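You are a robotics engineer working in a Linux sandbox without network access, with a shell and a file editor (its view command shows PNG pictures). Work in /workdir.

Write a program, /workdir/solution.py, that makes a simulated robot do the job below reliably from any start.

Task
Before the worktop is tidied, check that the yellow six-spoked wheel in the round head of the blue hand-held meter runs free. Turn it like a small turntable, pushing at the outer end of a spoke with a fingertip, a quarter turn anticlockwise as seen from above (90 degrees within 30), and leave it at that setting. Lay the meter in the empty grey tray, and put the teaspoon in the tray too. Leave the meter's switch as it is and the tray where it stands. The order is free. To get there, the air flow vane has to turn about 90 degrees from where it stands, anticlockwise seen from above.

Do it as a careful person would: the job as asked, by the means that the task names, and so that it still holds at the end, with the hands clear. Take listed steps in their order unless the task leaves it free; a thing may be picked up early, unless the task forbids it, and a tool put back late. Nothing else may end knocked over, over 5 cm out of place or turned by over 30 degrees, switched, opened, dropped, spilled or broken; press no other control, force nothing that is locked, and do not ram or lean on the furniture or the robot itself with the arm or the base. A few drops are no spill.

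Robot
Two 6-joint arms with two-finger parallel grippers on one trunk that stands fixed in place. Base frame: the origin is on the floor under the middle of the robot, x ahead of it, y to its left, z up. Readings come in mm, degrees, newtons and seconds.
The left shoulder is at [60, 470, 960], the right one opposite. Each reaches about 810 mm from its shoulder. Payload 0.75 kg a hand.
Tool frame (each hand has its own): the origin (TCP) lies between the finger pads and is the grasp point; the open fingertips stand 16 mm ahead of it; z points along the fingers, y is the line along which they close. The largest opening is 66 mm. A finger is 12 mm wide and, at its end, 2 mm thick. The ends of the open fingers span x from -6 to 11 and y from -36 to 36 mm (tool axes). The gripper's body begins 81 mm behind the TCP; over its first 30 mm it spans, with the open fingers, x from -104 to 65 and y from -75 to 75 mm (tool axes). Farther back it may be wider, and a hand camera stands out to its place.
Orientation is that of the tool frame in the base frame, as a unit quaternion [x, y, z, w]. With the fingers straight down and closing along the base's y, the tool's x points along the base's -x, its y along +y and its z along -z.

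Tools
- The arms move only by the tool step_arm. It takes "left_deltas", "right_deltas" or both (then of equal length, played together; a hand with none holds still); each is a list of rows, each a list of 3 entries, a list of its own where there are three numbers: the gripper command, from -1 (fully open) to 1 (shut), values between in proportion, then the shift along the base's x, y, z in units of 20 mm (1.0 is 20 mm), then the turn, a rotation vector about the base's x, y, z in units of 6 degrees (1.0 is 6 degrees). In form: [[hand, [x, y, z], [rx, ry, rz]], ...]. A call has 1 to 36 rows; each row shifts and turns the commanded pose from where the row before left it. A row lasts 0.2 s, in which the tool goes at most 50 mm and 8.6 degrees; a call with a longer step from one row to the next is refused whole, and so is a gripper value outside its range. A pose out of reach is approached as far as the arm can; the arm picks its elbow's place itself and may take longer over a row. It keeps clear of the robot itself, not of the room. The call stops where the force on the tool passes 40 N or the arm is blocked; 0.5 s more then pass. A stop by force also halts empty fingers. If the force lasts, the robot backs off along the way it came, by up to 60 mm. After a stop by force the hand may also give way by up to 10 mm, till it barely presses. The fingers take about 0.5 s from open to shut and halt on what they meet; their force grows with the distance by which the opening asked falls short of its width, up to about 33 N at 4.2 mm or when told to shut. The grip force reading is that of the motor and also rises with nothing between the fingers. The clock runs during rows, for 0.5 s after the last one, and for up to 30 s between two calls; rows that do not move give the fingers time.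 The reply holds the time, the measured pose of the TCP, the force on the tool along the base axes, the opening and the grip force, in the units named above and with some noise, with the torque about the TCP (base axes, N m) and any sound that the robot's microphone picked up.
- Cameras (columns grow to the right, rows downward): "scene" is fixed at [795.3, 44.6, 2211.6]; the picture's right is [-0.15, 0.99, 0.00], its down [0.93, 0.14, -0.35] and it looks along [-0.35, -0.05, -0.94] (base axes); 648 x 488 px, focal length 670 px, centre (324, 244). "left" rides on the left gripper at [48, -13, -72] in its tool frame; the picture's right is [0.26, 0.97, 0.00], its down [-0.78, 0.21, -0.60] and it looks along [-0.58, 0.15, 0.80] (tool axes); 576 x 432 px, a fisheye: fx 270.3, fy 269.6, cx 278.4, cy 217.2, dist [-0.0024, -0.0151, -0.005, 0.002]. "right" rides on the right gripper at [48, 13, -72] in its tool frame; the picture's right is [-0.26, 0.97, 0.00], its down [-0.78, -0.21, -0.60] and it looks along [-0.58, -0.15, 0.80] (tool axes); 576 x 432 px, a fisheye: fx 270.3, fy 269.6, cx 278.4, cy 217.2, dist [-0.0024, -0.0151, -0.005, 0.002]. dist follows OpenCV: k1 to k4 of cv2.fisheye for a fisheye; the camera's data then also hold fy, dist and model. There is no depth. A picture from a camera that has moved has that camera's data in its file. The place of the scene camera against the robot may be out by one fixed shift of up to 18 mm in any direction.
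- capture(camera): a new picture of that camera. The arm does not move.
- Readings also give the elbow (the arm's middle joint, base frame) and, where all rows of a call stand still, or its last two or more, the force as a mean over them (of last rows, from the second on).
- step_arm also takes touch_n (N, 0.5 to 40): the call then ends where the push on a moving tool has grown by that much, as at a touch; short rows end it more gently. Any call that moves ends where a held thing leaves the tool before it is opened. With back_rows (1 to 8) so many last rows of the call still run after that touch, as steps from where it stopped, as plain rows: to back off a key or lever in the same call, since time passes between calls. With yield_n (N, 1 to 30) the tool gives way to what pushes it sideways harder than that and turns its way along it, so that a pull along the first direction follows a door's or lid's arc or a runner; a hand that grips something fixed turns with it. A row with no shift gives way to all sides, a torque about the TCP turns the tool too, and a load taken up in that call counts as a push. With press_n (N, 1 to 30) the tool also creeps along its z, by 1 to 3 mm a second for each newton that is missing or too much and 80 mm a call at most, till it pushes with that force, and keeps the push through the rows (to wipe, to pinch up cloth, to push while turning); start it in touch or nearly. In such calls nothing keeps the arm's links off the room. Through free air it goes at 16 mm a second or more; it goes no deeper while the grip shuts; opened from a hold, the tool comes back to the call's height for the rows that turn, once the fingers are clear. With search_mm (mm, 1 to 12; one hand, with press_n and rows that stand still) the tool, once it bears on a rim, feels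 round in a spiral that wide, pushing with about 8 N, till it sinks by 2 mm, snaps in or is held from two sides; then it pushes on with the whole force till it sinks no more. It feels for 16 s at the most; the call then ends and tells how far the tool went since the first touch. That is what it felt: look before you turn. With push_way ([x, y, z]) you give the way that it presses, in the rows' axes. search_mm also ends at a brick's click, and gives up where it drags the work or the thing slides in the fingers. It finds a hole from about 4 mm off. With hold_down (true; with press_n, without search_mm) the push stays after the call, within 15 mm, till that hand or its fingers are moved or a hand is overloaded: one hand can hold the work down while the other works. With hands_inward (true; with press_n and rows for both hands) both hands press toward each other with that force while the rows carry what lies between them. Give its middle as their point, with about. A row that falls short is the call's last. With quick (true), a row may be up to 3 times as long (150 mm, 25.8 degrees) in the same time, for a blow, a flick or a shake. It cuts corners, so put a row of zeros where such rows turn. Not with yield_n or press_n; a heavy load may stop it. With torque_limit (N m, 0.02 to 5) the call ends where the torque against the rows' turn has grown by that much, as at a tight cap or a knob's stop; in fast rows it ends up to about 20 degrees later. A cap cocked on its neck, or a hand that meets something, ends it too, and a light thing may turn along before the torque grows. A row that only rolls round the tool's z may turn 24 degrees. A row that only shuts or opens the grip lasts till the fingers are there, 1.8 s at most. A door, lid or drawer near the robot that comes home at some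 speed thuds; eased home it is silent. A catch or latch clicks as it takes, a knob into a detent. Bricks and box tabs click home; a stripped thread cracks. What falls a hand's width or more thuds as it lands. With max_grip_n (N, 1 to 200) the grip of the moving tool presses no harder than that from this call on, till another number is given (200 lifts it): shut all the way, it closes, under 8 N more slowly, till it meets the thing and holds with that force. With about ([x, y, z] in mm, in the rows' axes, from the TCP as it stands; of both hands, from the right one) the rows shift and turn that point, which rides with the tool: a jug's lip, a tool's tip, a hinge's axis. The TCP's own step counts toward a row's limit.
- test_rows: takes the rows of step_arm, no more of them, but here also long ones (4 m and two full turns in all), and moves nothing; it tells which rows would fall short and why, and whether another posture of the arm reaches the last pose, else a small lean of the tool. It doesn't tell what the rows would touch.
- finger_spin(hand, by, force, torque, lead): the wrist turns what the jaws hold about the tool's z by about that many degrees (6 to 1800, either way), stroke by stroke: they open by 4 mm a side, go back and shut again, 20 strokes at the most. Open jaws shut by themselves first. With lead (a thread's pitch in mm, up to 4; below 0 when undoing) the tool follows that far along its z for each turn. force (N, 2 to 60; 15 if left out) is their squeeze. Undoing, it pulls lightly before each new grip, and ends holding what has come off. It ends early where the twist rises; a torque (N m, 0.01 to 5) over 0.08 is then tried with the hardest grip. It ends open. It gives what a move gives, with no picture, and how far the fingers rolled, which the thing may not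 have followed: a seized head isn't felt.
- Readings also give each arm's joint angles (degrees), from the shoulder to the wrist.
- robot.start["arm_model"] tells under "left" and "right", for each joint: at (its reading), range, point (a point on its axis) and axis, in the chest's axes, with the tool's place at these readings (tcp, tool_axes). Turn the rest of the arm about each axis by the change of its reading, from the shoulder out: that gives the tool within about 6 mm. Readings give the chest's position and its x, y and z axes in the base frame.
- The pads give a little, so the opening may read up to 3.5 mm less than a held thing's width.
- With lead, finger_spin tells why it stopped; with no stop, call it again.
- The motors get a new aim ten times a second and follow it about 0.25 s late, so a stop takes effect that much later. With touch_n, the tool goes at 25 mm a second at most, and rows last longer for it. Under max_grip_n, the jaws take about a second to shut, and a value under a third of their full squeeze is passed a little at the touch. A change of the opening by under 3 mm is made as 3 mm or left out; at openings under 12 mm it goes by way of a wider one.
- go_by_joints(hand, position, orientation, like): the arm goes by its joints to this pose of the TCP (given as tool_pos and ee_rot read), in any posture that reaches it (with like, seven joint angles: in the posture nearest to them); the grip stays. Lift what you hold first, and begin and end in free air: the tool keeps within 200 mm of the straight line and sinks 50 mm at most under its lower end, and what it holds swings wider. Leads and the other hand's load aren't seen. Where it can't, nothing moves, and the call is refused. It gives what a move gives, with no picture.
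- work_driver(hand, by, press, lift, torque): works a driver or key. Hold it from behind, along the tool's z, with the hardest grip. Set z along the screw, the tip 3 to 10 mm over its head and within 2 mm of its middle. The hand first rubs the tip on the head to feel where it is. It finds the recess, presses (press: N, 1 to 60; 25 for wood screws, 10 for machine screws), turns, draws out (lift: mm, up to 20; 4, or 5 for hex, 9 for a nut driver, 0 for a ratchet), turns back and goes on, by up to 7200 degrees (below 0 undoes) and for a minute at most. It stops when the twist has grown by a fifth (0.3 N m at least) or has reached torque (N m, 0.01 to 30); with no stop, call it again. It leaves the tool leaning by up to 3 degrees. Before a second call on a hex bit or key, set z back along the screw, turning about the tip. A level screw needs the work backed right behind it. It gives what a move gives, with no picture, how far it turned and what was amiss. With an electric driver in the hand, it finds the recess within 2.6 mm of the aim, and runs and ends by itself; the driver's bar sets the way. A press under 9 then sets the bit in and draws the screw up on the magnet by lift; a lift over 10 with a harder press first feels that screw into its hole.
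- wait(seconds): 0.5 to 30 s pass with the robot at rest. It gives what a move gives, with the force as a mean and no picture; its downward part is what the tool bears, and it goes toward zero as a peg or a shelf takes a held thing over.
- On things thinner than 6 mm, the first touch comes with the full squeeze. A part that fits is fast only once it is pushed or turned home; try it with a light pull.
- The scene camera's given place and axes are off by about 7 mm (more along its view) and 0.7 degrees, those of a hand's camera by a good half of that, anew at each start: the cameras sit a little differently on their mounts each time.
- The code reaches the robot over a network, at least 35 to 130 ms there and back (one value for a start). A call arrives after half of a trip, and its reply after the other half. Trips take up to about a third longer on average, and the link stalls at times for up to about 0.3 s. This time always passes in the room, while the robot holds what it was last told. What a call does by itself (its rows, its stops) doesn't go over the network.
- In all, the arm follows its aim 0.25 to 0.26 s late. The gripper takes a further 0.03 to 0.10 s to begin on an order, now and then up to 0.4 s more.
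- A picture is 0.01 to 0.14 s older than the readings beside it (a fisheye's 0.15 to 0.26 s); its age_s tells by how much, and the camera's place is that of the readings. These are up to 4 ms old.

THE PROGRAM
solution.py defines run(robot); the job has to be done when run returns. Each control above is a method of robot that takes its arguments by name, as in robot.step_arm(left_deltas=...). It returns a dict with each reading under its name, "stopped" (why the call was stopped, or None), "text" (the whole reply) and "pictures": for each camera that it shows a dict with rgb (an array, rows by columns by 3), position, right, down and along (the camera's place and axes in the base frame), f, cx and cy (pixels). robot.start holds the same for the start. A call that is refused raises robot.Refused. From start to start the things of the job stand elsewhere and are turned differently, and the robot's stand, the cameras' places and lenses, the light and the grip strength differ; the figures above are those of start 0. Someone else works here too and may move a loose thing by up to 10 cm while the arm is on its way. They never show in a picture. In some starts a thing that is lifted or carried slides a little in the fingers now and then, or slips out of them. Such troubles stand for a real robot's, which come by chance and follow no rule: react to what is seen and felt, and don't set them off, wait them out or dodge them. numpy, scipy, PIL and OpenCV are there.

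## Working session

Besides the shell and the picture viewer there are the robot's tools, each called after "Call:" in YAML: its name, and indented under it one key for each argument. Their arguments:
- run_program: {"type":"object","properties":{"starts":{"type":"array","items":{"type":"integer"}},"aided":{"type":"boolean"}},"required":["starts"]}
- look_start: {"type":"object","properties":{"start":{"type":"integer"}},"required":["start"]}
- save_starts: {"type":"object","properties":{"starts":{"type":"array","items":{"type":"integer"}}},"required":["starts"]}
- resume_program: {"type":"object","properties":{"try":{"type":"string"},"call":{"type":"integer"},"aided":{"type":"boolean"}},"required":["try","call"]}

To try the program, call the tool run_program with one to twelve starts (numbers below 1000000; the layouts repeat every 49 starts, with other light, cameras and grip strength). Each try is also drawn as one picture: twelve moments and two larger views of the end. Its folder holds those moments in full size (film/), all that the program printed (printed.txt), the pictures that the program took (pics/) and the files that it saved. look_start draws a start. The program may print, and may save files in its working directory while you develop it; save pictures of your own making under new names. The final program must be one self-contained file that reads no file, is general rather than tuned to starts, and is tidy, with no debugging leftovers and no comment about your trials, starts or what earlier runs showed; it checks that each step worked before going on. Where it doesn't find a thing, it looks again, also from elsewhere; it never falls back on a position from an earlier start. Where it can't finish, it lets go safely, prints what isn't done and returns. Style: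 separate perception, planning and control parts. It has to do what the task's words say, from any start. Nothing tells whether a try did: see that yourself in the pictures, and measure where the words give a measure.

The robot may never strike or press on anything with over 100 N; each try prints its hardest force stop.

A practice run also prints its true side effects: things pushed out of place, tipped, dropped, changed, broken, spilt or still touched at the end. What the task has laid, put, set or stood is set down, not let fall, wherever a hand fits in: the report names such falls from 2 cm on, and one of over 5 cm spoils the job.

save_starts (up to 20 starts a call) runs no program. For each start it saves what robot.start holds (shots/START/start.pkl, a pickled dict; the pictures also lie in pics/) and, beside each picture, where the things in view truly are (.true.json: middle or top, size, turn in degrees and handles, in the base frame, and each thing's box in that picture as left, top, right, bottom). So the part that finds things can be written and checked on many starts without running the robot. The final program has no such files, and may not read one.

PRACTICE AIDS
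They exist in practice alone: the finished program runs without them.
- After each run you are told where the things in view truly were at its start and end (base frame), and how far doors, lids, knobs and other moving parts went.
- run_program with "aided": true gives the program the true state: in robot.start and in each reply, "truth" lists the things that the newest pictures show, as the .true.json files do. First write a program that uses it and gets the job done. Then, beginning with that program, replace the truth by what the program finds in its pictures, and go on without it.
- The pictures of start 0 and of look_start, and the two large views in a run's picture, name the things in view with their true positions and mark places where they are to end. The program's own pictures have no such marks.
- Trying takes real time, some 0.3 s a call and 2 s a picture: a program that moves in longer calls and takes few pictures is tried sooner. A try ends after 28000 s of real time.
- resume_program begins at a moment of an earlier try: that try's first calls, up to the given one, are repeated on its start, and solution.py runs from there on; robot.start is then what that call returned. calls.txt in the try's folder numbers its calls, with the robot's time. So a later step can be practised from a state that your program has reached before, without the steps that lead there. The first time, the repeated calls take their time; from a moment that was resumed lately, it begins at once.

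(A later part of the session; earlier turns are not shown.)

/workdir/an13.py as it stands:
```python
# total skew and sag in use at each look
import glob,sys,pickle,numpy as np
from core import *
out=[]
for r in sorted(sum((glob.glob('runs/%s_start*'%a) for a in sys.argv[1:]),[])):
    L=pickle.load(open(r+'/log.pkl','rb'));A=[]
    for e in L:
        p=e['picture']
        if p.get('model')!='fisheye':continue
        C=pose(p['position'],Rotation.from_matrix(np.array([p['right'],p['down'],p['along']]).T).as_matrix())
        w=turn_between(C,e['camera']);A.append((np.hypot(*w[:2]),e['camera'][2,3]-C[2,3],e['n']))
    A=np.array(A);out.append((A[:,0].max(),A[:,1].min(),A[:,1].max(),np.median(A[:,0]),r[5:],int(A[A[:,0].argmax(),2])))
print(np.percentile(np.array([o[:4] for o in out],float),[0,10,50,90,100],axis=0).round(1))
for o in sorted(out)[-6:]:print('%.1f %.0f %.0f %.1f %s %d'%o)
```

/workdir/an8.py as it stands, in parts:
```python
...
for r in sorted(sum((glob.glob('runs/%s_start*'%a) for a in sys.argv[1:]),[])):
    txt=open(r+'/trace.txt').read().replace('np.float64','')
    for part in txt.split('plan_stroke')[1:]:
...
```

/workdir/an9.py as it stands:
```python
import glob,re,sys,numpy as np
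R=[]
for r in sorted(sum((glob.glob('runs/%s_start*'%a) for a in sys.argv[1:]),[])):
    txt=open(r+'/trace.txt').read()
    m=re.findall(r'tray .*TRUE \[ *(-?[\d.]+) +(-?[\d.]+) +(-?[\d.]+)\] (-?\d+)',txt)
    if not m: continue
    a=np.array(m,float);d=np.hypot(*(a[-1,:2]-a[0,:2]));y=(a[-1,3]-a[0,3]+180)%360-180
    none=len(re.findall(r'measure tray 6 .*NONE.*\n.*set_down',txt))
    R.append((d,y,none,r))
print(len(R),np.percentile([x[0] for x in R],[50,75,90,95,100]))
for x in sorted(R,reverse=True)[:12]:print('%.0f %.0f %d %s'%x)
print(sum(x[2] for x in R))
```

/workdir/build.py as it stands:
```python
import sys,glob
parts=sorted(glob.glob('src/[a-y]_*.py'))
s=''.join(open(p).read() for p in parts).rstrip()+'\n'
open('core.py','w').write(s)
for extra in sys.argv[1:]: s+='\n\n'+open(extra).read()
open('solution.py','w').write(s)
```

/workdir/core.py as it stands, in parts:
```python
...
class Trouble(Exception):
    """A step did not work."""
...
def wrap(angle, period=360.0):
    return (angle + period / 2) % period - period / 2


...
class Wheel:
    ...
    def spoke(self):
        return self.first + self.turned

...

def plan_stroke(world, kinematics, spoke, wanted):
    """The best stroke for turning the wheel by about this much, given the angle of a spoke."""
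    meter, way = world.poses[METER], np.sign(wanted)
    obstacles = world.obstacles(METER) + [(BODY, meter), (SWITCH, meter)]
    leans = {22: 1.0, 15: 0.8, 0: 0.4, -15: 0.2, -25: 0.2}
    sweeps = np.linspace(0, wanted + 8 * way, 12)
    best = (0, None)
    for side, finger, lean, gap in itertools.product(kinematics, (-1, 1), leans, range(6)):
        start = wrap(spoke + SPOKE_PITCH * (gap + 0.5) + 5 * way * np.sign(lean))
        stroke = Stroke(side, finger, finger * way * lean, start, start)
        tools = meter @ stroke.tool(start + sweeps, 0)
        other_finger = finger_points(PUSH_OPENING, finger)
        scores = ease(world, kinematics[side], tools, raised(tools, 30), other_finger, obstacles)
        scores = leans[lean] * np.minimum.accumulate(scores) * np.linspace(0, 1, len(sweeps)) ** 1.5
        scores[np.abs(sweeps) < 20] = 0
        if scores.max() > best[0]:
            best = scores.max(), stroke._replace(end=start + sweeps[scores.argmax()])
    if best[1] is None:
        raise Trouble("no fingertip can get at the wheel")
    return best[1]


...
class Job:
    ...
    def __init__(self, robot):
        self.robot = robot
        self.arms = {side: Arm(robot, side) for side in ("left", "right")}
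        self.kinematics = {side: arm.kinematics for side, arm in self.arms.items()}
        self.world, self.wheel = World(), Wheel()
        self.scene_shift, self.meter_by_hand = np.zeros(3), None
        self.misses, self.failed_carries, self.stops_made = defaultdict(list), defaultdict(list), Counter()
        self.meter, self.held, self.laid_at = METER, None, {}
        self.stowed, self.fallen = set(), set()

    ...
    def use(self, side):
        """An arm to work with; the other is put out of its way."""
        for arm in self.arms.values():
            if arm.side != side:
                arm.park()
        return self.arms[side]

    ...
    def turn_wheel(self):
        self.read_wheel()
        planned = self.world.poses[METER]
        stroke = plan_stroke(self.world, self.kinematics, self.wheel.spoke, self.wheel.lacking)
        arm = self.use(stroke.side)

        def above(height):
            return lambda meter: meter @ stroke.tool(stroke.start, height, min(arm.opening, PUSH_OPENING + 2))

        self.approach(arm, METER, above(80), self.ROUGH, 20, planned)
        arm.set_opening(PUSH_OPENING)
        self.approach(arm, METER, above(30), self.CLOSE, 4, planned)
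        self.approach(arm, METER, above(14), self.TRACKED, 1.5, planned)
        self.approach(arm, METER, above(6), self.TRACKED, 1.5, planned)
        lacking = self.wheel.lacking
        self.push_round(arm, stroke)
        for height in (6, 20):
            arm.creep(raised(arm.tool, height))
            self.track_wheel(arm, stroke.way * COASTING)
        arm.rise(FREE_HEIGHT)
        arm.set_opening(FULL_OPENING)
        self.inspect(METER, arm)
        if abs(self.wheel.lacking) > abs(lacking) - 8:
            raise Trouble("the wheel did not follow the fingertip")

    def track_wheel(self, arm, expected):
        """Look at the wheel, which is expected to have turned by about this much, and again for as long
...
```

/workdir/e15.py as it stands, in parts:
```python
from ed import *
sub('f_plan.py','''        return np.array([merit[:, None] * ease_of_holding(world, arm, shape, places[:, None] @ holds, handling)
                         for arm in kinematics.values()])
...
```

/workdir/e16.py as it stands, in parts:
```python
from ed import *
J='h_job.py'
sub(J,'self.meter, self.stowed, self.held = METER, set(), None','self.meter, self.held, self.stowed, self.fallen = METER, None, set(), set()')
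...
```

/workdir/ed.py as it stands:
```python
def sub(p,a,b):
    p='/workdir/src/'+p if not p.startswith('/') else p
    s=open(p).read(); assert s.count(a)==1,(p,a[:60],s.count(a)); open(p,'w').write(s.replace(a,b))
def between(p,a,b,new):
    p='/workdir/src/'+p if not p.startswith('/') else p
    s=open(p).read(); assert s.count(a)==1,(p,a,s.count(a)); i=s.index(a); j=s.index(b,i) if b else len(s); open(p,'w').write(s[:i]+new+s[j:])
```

```bash
cd /workdir && grep -v "search \(tray\|teaspoon\)\|miss" runs/036_start171/trace.txt | sed 's/np.float64//g; s/  */ /g' | awk '/stow meter/{exit} 1' | cut -c1-170 | tail -75
```

```text
 33.4 #17 wheel -0.1 tip r18.2 a64 z36.2 F[ 27.1 -16.6 3.8]
 35.2 #19 measure meter 3 [20 63 31 19] 0.94 [465.2 219.1 915.1] y-73 t0.4 spoke 30.0 TRUE [461. 216. 929.] -69 t0 w-0.0
 35.2 #19 wheel 0.1 tip r15.0 a69 z10.2 F[ 3.9 -1.9 6.3]
 36.7 #21 measure meter 3 [20 65 32 19] 0.94 [465.8 218.9 915.2] y-73 t0.2 spoke 29.9 TRUE [461. 216. 929.] -69 t0 w-0.0
 36.7 #21 wheel 0.0 tip r13.2 a65 z10.8 F[-22.5 14.4 -5.4]
 38.2 #23 measure meter 3 [19 72 36 19] 0.97 [465.8 219.3 914.9] y-73 t0.3 spoke 29.9 TRUE [461. 216. 929.] -69 t0 w-0.0
 38.2 #23 wheel -0.0 tip r18.4 a62 z17.8 F[-1.4 0.8 -7.9]
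 39.6 #25 measure meter 3 [18 71 34 20] 0.96 [465.1 219.2 914.8] y-73 t0.0 spoke 29.8 TRUE [461. 216. 929.] -69 t0 w-0.0
 39.6 #25 wheel -0.0 tip r17.3 a66 z16.4 F[ 26.8 -15.6 3.2]
 41.3 #27 measure meter 3 [19 48 30 16] 0.91 [465.3 219.2 914.5] y-73 t0.3 spoke 30.0 TRUE [461. 216. 929.] -69 t0 w-0.0
 41.3 #27 wheel 0.1 tip r14.5 a65 z1.9 F[ 4.1 -3.1 6.1]
 42.7 #29 measure meter 3 [20 52 31 17] 0.94 [465.5 219.2 915.6] y-73 t0.2 spoke 29.6 TRUE [460. 216. 929.] -69 t0 w-0.4
 42.7 #29 wheel -0.3 tip r13.5 a68 z2.5 F[-10.8 5.6 -2.4]
 44.2 #31 measure meter 3 [19 56 31 16] 0.93 [466. 219.2 915.5] y-73 t0.3 spoke 29.6 TRUE [460. 216. 929.] -69 t0 w-0.4
 44.2 #31 wheel -0.3 tip r17.0 a67 z6.7 F[-18. 9. -5.5]
 49.0 #33 measure meter 3 [18 46 29 15] 0.92 [465.7 219.1 914.5] y-73 t0.1 spoke 29.4 TRUE [460. 216. 929.] -69 t0 w-0.6
 49.0 #33 wheel -0.5 tip r16.9 a66 z0.3 F[-1.6 2.5 5.6]
 56.9 #35 measure meter 3 [18 61 28 18] 0.93 [465.1 219.5 914.5] y-73 t0.1 spoke 25.0 TRUE [460. 216. 929.] -69 t0 w-5.1
 56.9 #35 wheel -4.9 tip r17.1 a72 z6.1 F[ 24.4 -12.9 1.7]
 56.9 #36 measure meter 3 [18 61 28 18] 0.93 [465.2 219.6 914.6] y-73 t0.1 spoke 25.0 TRUE [460. 216. 929.] -69 t0 w-5.1
 56.9 #36 wheel -4.9 tip r17.1 a72 z6.1 F[ 24.4 -12.9 1.7]
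 60.2 #38 measure meter 3 [20 42 25 20] 0.86 [465. 219.5 914.8] y-73 t0.2 spoke 25.8 TRUE [460. 216. 929.] -69 t0 w-4.3
 60.2 #38 wheel -4.1 tip r15.3 a86 z2.2 F[ 22.6 -12.9 2.8]
 63.1 #40 measure meter 3 [23 45 27 21] 0.89 [464.7 219.7 915.1] y-73 t0.5 spoke 38.7 TRUE [460. 216. 929.] -69 t0 w8.6
 63.1 #40 wheel 8.8 tip r15.2 a99 z2.2 F[ 19.6 -11.5 1.4]
 65.9 #42 measure meter 3 [29 45 24 19] 0.89 [464.5 219.9 915.2] y-73 t0.8 spoke 51.8 TRUE [460. 216. 929.] -69 t0 w21.9
 65.9 #42 wheel 22.0 tip r15.5 a112 z2.1 F[ 19.4 -12.6 2.6]
 68.0 #44 measure meter 3 [32 48 27 18] 0.90 [464.7 220.1 915.4] y-73 t0.7 spoke 53.6 TRUE [461. 216. 929.] -69 t0 w23.6
 68.0 #44 wheel 23.7 tip r15.9 a115 z2.0 F[ 19.1 -11.6 2.6]
 71.0 #46 measure meter 3 [34 39 23 17] 0.86 [464.5 220. 915.6] y-73 t1.0 spoke 7.2 TRUE [461. 216. 929.] -69 t0 w37.2
 71.0 #46 wheel 37.3 tip r16.0 a129 z2.5 F[ 0.7 -0.3 -7.8]
 77.0 #48 measure meter 3 [32 67 32 21] 0.94 [464.6 220.1 915.3] y-73 t0.8 spoke 7.1 TRUE [461. 216. 929.] -69 t0 w37.2
 77.0 #48 wheel 37.3 tip r16.0 a125 z18.9 F[ 2. -0.5 -8.8]
 82.7 #52 measure meter 30 0.93 [40 67 36 20] 0.98 [459.8 219.5 915.4] y-72 t1.1 spoke 7.4 TRUE [461. 216. 929.] -69 t0 w37.2
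 82.7 #52 survey
 86.2 #54 search meter 0.99 [464.3 216.4 915. ] y-69 t0.0 TRUE [461. 216. 929.] -69 t0 w37.2
 86.2 #54 turn_wheel
 92.8 #57 measure meter 30 0.89 [40 61 35 19] 0.97 [462.7 217.8 914.9] y-73 t0.1 spoke 7.0 TRUE [461. 216. 929.] -69 t0 w37.2
 92.8 #57 plan_stroke Stroke(side='left', finger=-1, pitch=(15.0), start=(-88.04532537173782), end=(-27.10967267358693))
 96.9 #60 measure meter 30 0.52 [37 72 45 27] 0.98 [468.7 217.3 914.8] y-73 t1.0 spoke 7.1 TRUE [461. 216. 929.] -69 t0 w37.2
100.9 #63 measure meter 6 [37 67 41 22] 0.98 [466.9 217.4 914.3] y-73 t0.2 spoke 7.1 TRUE [461. 216. 929.] -69 t0 w37.2
100.9 #63 wheel 37.2 tip r17.2 a-89 z31.8 F[ 3.5 -3. 6.4]
102.6 #65 measure meter 3 [38 57 37 18] 0.98 [466.4 216.9 915.9] y-73 t0.1 spoke 7.2 TRUE [461. 216. 929.] -69 t0 w37.2
102.6 #65 wheel 37.3 tip r15.0 a-92 z15.5 F[ 3.7 -1.4 6.5]
104.0 #67 measure meter 3 [40 41 29 15] 0.92 [466.4 216.5 914.3] y-73 t0.3 spoke 7.1 TRUE [461. 216. 929.] -69 t0 w37.2
104.0 #67 wheel 37.2 tip r16.9 a-87 z6.2 F[ 3.3 -1. 6.8]
106.8 #69 measure meter 3 [39 31 26 15] 0.90 [466.8 216.8 915.6] y-73 t0.2 spoke 12.0 TRUE [461. 216. 929.] -69 t0 w41.9
106.8 #69 wheel 42.1 tip r16.5 a-83 z0.4 F[ 8.7 -6.4 12.3]
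110.3 #71 measure meter 3 [39 30 28 13] 0.87 [466.8 217.2 915.6] y-73 t0.2 spoke 20.3 TRUE [461. 216. 929.] -69 t0 w50.7
110.3 #71 wheel 50.4 tip r16.8 a-74 z0.2 F[-2.9 2. 5.1]
113.3 #73 measure meter 3 [32 31 20 12] 0.80 [467.2 217.7 916.4] y-73 t0.5 spoke 22.7 TRUE [461. 216. 929.] -69 t0 w52.7
113.3 #73 wheel 52.8 tip r18.0 a-72 z0.1 F[-9.6 7.2 4.8]
116.6 #75 measure meter 3 [32 39 29 10] 0.89 [467.6 218.3 917. ] y-73 t0.7 spoke 43.6 TRUE [461. 216. 929.] -69 t0 w73.7
116.6 #75 wheel 73.7 tip r17.2 a-53 z0.0 F[-13.7 12. 4.3]
116.6 #76 measure meter 3 [32 39 29 10] 0.89 [467.6 218.3 917. ] y-73 t0.8 spoke 43.9 TRUE [461. 216. 929.] -69 t0 w74.0
116.6 #76 wheel 74.0 tip r17.2 a-53 z0.1 F[-13.7 12. 4.3]
119.7 #78 measure meter 3 [32 38 32 9] 0.90 [467.4 219.1 917.8] y-72 t1.0 spoke 1.6 TRUE [461. 216. 929.] -69 t0 w91.6
119.7 #78 wheel 91.7 tip r16.5 a-36 z-0.0 F[-9.1 8.2 6.1]
119.7 #79 measure meter 3 [32 38 33 9] 0.91 [467.5 219.1 917.8] y-72 t1.0 spoke 1.6 TRUE [461. 216. 929.] -69 t0 w91.7
119.7 #79 wheel 91.7 tip r16.5 a-36 z-0.1 F[-9.1 8.2 6.1]
127.8 #81 measure meter 3 [32 40 35 9] 0.90 [467.2 219.7 917.8] y-72 t0.9 spoke 52.0 TRUE [460. 217. 929.] -69 t0 w78.9
127.8 #81 wheel 82.1 tip r15.7 a-39 z1.6 F[-2.7 2.4 -9. ]
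127.8 #82 measure meter 3 [32 42 35 9] 0.91 [467. 219.7 917.5] y-72 t0.9 spoke 48.4 TRUE [460. 217. 929.] -69 t0 w75.9
127.8 #82 wheel 78.5 tip r15.7 a-39 z1.8 F[-2.7 2.4 -9. ]
127.8 #83 measure meter 3 [32 43 35 9] 0.92 [467. 219.8 917.4] y-72 t0.9 spoke 45.2 TRUE [460. 217. 929.] -69 t0 w73.5
127.8 #83 wheel 75.3 tip r15.8 a-39 z2.0 F[-2.7 2.4 -9. ]
127.8 #84 measure meter 3 [32 42 35 9] 0.91 [467. 219.8 917.3] y-72 t1.0 spoke 43.1 TRUE [460. 217. 929.] -69 t0 w71.8
127.8 #84 wheel 73.2 tip r15.8 a-39 z2.2 F[-2.7 2.4 -9. ]
127.8 #85 measure meter 3 [32 40 35 9] 0.90 [466.9 219.9 917.2] y-72 t1.0 spoke 41.6 TRUE [460. 217. 929.] -69 t0 w71.0
127.8 #85 wheel 71.7 tip r15.8 a-38 z2.4 F[-2.7 2.4 -9. ]
134.4 #87 measure meter 3 [33 65 39 13] 0.96 [466.7 220.1 917.9] y-72 t1.1 spoke 40.8 TRUE [460. 217. 929.] -69 t0 w71.0
134.4 #87 wheel 70.9 tip r15.8 a-38 z19.6 F[-1.3 0.7 -9.2]
139.8 #91 measure meter 30 0.92 [40 74 40 21] 0.99 [459.7 218.9 916.2] y-72 t1.1 spoke 40.8 TRUE [460. 217. 929.] -69 t0 w71.0
139.8 #91 survey
143.3 #93 search meter 1.0 [460.9 219.2 915. ] y-68 t0.0 TRUE [460. 217. 929.] -69 t0 w71.0
```

```bash
cd /workdir && grep -v "search \(tray\|teaspoon\)\|miss" runs/036_start147/trace.txt | sed 's/np.float64//g; s/  */ /g' | awk '/stow meter/{f=1} f' | grep -v "lower\|survey" | cut -c1-170 | head -90
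```

```text
 78.0 #44 stow meter
 83.0 #46 measure meter 30 0.85 [40 73 33 21] 0.94 [436.2 306.5 914.6] y-178 t0.4 spoke 54.2 TRUE [438. 309. 929.] -180 t0 w84.3
 83.0 #46 plan_carry left 0.00 (66.0, 7, 28, 60) hold [ 2. 0.2 23. ] y0 p-0 place [455. 100. 915.] y80 t0.0 rel [ -5.2 208.5 0. ] y80 t0.0
 83.0 #46 pick left meter 
 90.5 #48 measure meter 30 0.8 [40 68 30 17] 0.97 [436.1 307.1 915. ] y-178 t1.2 spoke 54.6 TRUE [438. 309. 929.] -180 t0 w84.3
 94.4 #51 measure meter 6 [40 55 30 13] 1.00 [437.3 308.7 914.7] y-178 t0.6 spoke 54.4 TRUE [438. 309. 929.] -180 t0 w84.3
 95.9 #53 measure meter 6 [40 53 28 13] 1.00 [437.7 308.3 914.9] y-178 t0.1 spoke 54.4 TRUE [438. 309. 929.] -180 t0 w84.3
105.3 #61 measure meter 4 [37 42 25 11] 0.99 [437.9 308.6 915. ] y-178 t0.2 spoke 54.2 TRUE [438. 309. 929.] -180 t0 w84.3
105.3 #61 check_hold gap 54.4 hold [ 1.9 0.1 21.6] y-0 p0.0 thing [437.9 308.6 915. ] y-178 t0.2 slack 163
105.3 #61 carry_to left 
108.5 #62 STOP stopped in row 9 (left hand): the held thing left the tool; the commanded pose is now the measured one F [ 4.6 -2.5 2.9] gap 0.0
108.5 #62 TROUBLE stopped in row 9 (left hand): the held thing left the tool; the commanded pose is now the measured one
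111.3 #64 search meter 0.92 [415.7 297.5 915. ] y159 t0.0 TRUE [417. 300. 929.] 159 t0 w84.3
111.3 #64 stow meter
116.2 #66 measure meter 30 0.64 [40 38 19 9] 0.96 [416.6 299.4 915.5] y161 t0.9 spoke 54.2 TRUE [417. 300. 929.] 159 t0 w84.3
116.2 #66 plan_carry left 0.00 (66.0, 7, 28, 60) hold [-32.8 0.2 21.6] y0 p-27 place [479.7 -79.6 918. ] y-16 t0.0 rel [-4. 18. 3.] y-16 t0.0
116.2 #66 check_tray left
124.8 #69 measure tray 30 0.73 [23 48 9 20] 0.93 [ 469.3 -118.4 912.8] y1 t1.9 TRUE [ 468. -114. 935.] -180 t0
124.8 #69 rehearse left meter 
132.3 #72 measure tray 6 [ 4 13 24 24] 0.93 [ 467.4 -115.8 916.7] y1 t0.8 TRUE [ 468. -114. 935.] -180 t0
132.3 #72 pick left meter 
140.0 #75 measure meter 30 0.68 [40 40 19 6] 0.96 [417.7 302.2 912.7] y161 t2.8 spoke 54.5 TRUE [417. 300. 929.] 159 t0 w84.3
144.1 #78 measure meter 6 [40 48 23 10] 0.98 [414.6 298.7 915.1] y161 t0.1 spoke 54.3 TRUE [417. 300. 929.] 159 t0 w84.3
153.7 #86 measure meter 4 [40 5 6 2] 1.00 [414.5 298.3 914.7] y160 t0.2 TRUE [416. 300. 929.] 159 t0 w84.3
153.7 #86 check_hold gap 54.4 hold [-32.8 0.2 21.3] y0 p-27.1 thing [414.5 298.3 914.7] y160 t0.2 slack 68
153.7 #86 carry_to left 
156.3 #88 measure meter 4 [40 5 4 2] 0.98 [414.5 297.3 991.8] y161 t1.2 TRUE [ 417. 298. 1006.] 159 t1 w84.3
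156.3 #88 check_hold gap 54.4 hold [-32.9 0.2 21.5] y0 p-26.9 thing [414.5 297.3 991.8] y161 t1.2 slack 38
165.9 #93 measure meter 4 [40 10 6 3] 0.95 [ 466.6 -107. 1006.9] y-15 t24.0 TRUE [ 467. -101. 1017.] -19 t22 w84.3
165.9 #93 check_hold gap 54.4 hold [-33.1 0.2 25.2] y-0 p-27.8 thing [ 466.6 -107. 1006.9] y-15 t24.0 slack 19
165.9 #93 measure tray 6 [ 0 13 0 0] 0.72 [ 468.5 -118. 917.7] y1 t0.2 TRUE [ 468. -114. 935.] -180 t0
165.9 #93 TROUBLE the meter cannot be laid down as it is held
165.9 #93 carry_to left 
175.6 #97 set_down left 
194.2 #112 touch_down [-0.7 0.4 -2.8] F[-9.2 3.7 5.7] slack 67
207.1 #119 search meter 0.92 [436.8 309.2 915. ] y160 t0.0 TRUE [416. 300. 929.] 159 t0 w84.3
207.1 #119 stow meter
211.9 #121 measure meter 30 0.83 [40 69 33 22] 0.92 [414.7 296.6 913.5] y161 t1.2 spoke 54.2 TRUE [416. 300. 929.] 159 t0 w84.3
211.9 #121 plan_carry left 0.00 (66.0, 7, 28, 60) hold [-8.6 0.2 24.5] y0 p12 place [455. 100. 915.] y80 t0.0 rel [ -5.1 208.7 0. ] y79 t0.0
211.9 #121 pick left meter 
218.8 #123 measure meter 30 0.52 [40 27 20 7] 0.98 [413.1 298.2 915.3] y161 t1.1 spoke 54.3 TRUE [416. 300. 929.] 159 t0 w84.3
222.7 #126 measure meter 6 [40 19 14 5] 0.95 [415.2 299.1 914.5] y161 t0.4 spoke 54.2 TRUE [416. 300. 929.] 159 t0 w84.3
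224.1 #128 measure meter 6 [40 15 12 5] 0.94 [415.4 299.3 915.3] y161 t0.1 spoke 54.2 TRUE [416. 300. 929.] 159 t0 w84.3
233.6 #136 measure meter 4 [30 20 14 5] 0.93 [415.8 298.8 914.8] y161 t0.1 spoke 54.2 TRUE [416. 300. 929.] 159 t0 w84.3
233.6 #136 check_hold gap 54.4 hold [-8. 0.1 23.6] y0 p12.3 thing [415.8 298.8 914.8] y161 t0.1 slack 208
233.6 #136 carry_to left 
236.6 #137 STOP stopped in row 9 (left hand): the held thing left the tool; the commanded pose is now the measured one F [-1.6 -0.9 -0.4] gap 0.0
236.6 #137 TROUBLE stopped in row 9 (left hand): the held thing left the tool; the commanded pose is now the measured one
239.3 #139 search meter 0.89 [414.8 297.7 915. ] y172 t0.0 TRUE [417. 299. 929.] 172 t0 w84.3
239.3 #139 stow meter
244.2 #141 measure meter 30 0.77 [40 68 34 19] 0.96 [417. 299.7 915. ] y173 t1.2 spoke 54.5 TRUE [417. 299. 929.] 172 t0 w84.3
244.2 #141 plan_carry left 0.00 (66.0, 7, 28, 60) hold [-12. 0.2 23. ] y0 p-0 place [455. 100. 915.] y80 t0.0 rel [ -5.5 207.6 0. ] y79 t0.0
244.2 #141 pick left meter 
251.0 #143 measure meter 30 0.69 [40 44 22 11] 0.95 [413.9 298.6 914.7] y173 t0.7 spoke 54.9 TRUE [417. 299. 929.] 172 t0 w84.3
254.9 #146 measure meter 6 [40 32 20 7] 0.98 [415.4 298.8 914.6] y173 t0.4 spoke 54.4 TRUE [417. 299. 929.] 172 t0 w84.3
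256.3 #148 measure meter 6 [40 32 20 7] 0.99 [415.7 298.6 915.1] y173 t0.3 spoke 54.4 TRUE [417. 299. 929.] 172 t0 w84.3
257.8 #150 measure meter 6 [40 27 18 6] 0.98 [415.8 298.2 915. ] y174 t0.0 spoke 54.4 TRUE [417. 299. 929.] 172 t0 w84.3
268.4 #159 measure meter 4 [30 19 17 5] 1.00 [416.2 298.5 915. ] y174 t0.5 spoke 54.4 TRUE [417. 300. 929.] 172 t0 w84.3
268.4 #159 check_hold gap 54.4 hold [-11.4 0.1 22.3] y0 p0.4 thing [416.2 298.5 915. ] y174 t0.5 slack 166
268.4 #159 carry_to left 
271.1 #161 measure meter 4 [30 13 6 5] 0.77 [417.9 297.2 993.9] y174 t0.5 TRUE [ 419. 298. 1008.] 172 t0 w84.3
271.1 #161 check_hold gap 54.4 hold [-11.5 0.1 22.2] y-0 p0.7 thing [417.9 297.2 993.9] y174 t0.5 slack 127
276.1 #163 set_down left 
288.2 #173 touch_down [-0.3 0.3 3.8] F[-12.3 11.3 -4.8] slack 39
298.6 #180 measure meter 30 0.82 [40 75 45 21] 0.98 [455.3 101.8 915.4] y79 t1.0 spoke 54.4 TRUE [457. 101. 929.] 78 t0 w84.3
302.3 #182 search meter 0.95 [454.8 102.3 915. ] y79 t0.0 TRUE [457. 101. 929.] 78 t0 w84.3
302.3 #182 stow meter
309.2 #185 measure meter 30 0.81 [40 75 45 21] 0.98 [458.3 101.6 915.4] y79 t0.1 spoke 54.4 TRUE [457. 101. 929.] 78 t0 w84.3
309.2 #185 plan_carry right 0.01 (66.0, 7, 28, 60) hold [-27.6 -0.1 25.1] y180 p34 place [ 455. -400. 915.] y100 t0.0 rel [ -14.4 -292. 0. ] y100 t0.0
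317.6 #186 pick right meter 
325.2 #189 measure meter 30 0.35 [32 34 33 26] 0.94 [460.8 113.7 913.5] y76 t2.2 spoke 53.8 TRUE [457. 101. 929.] 78 t0 w84.3
329.1 #192 measure meter 6 [32 5 27 26] 0.92 [454.3 113.3 918.9] y75 t0.2 TRUE [457. 101. 929.] 78 t0 w84.3
330.6 #194 measure meter 6 [34 17 31 27] 0.96 [453.5 113. 915.2] y75 t0.2 spoke -6.6 TRUE [457. 101. 929.] 78 t0 w84.3
332.0 #196 measure meter 6 [36 11 29 27] 0.96 [453.8 112.5 915. ] y75 t0.1 TRUE [457. 101. 929.] 78 t0 w84.3
341.5 #203 MOVED air flow meter [3. 0. 0.]
341.5 #204 measure meter 4 [30 0 11 13] 0.84 [451.4 111.5 915.9] y74 t1.0 TRUE [460. 101. 929.] 78 t0 w84.3
341.5 #204 check_hold gap 56.0 hold [-25.3 -3.1 24.7] y-175 p34.4 thing [451.4 111.5 915.9] y74 t1.0 slack 27
341.5 #204 carry_to right 
343.7 #206 measure meter 4 [24 0 13 13] 0.74 [460.4 108. 975. ] y74 t18.3 TRUE [467. 102. 983.] 77 t18 w84.3
343.7 #206 check_hold gap 54.8 hold [-20.7 -2.9 24.5] y-176 p34.5 thing [460.4 108. 975. ] y74 t18.3 slack 33
352.8 #210 set_down right 
367.6 #222 touch_down [0.7 1. 0.4] F[ 0.9 -1.2 9.8] slack 167
379.1 #228 measure meter 30 0.97 [40 77 46 26] 0.98 [ 464.7 -406.5 911.6] y98 t4.7 spoke 54.3 TRUE [ 463. -394. 929.] 102 t0 w84.3
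381.8 #230 search meter 0.9 [ 465.7 -386.7 915. ] y102 t0.0 TRUE [ 463. -394. 929.] 102 t0 w84.3
381.8 #230 stow meter
386.5 #232 measure meter 30 0.98 [40 78 43 27] 0.97 [ 465.7 -393. 916.2] y99 t0.5 spoke 54.4 TRUE [ 463. -394. 929.] 102 t0 w84.3
386.5 #232 plan_carry right 0.88 (66.0, 7, 28, 60) hold [-7.4 -0.1 24.5] y180 p12 place [463.5 -89.8 918. ] y0 t0.0 rel [ 0. 24. 3.] y0 t0.0
386.5 #232 check_tray right
394.8 #235 measure tray 30 0.47 [20 13 24 19] 0.93 [ 476.6 -103.4 915.5] y-4 t3.1 TRUE [ 468. -114. 935.] -180 t0
394.8 #235 rehearse right meter 
```

```bash
cd /workdir && python an14.py 036; python an13.py 036 | tail -15; python an9.py 036 | tail
```

```text
12 mean [0.  1.3 0.8 0.1] rms [6.1 2.1 6.  0.3]
 -8.0   4.4   -1 0 036_start156
 10.5   0.4   -1 0 036_start133
  8.9   2.6    2 0 036_start150
  8.0   2.0   -2 0 036_start147
 -6.8   1.1   -3 0 036_start168
  3.0   3.0    0 0 036_start162
 -6.0   0.7   -1 0 036_start171
[[  2.4 -17.5   4.4   1.2]
 [  3.4 -13.4   5.3   1.3]
 [  4.4  -7.3   7.4   2.1]
 [  6.   -3.1  11.1   3.5]
 [  6.9  -2.5  14.3   3.5]]
4.5 -8 4 2.4 036_start150 156
4.9 -14 7 1.3 036_start147 235
5.9 -6 5 3.5 036_start168 68
5.9 -5 14 3.4 036_start165 118
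6.0 -3 11 2.8 036_start156 155
6.9 -18 5 3.5 036_start103 114
1 0 0 runs/036_start156
1 0 0 runs/036_start147
1 0 0 runs/036_start103
1 0 0 runs/036_start171
1 0 0 runs/036_start150
0 0 0 runs/036_start165
0 0 0 runs/036_start153
0 0 0 runs/036_start133
0 0 0 runs/036_start124
0
```

```bash
cd /workdir && cp -r src old/src_ctx10a && python - <<'EOF'
from ed import sub
sub('f_plan.py','''def plan_stroke(world, kinematics, spoke, wanted):
    """The best stroke for turning the wheel by about this much, given the angle of a spoke."""
''','''def plan_stroke(world, kinematics, spoke, wanted, failed=()):
    """The best stroke for turning the wheel by about this much, given the angle of a spoke. Strokes
    that begin like a failed one count for less."""
''')
sub('f_plan.py','''        scores[np.abs(sweeps) < 20] = 0
''','''        scores *= 0.6 ** sum(old[:2] == (side, finger) and abs(wrap(old.start - start)) < 45 for old in failed)
        scores[np.abs(sweeps) < 20] = 0
''')
sub('h_job.py','''        self.misses, self.failed_carries, self.stops_made = defaultdict(list), defaultdict(list), Counter()
''','''        self.misses, self.stops_made = defaultdict(list), Counter()
        self.failed_strokes, self.failed_carries = [], defaultdict(list)
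''')
sub('h_job.py','''self.wheel.spoke, self.wheel.lacking)
        arm = self.use(stroke.side)
''','''self.wheel.spoke, self.wheel.lacking, self.failed_strokes)
        self.failed_strokes.append(stroke)
        arm = self.use(stroke.side)
''')
sub('h_job.py','''            raise Trouble("the wheel did not follow the fingertip")
''','''            raise Trouble("the wheel did not follow the fingertip")
        self.failed_strokes.clear()
''')
EOF
python build.py trace.py && awk 'length>120' core.py
```

```text
(no output)
```

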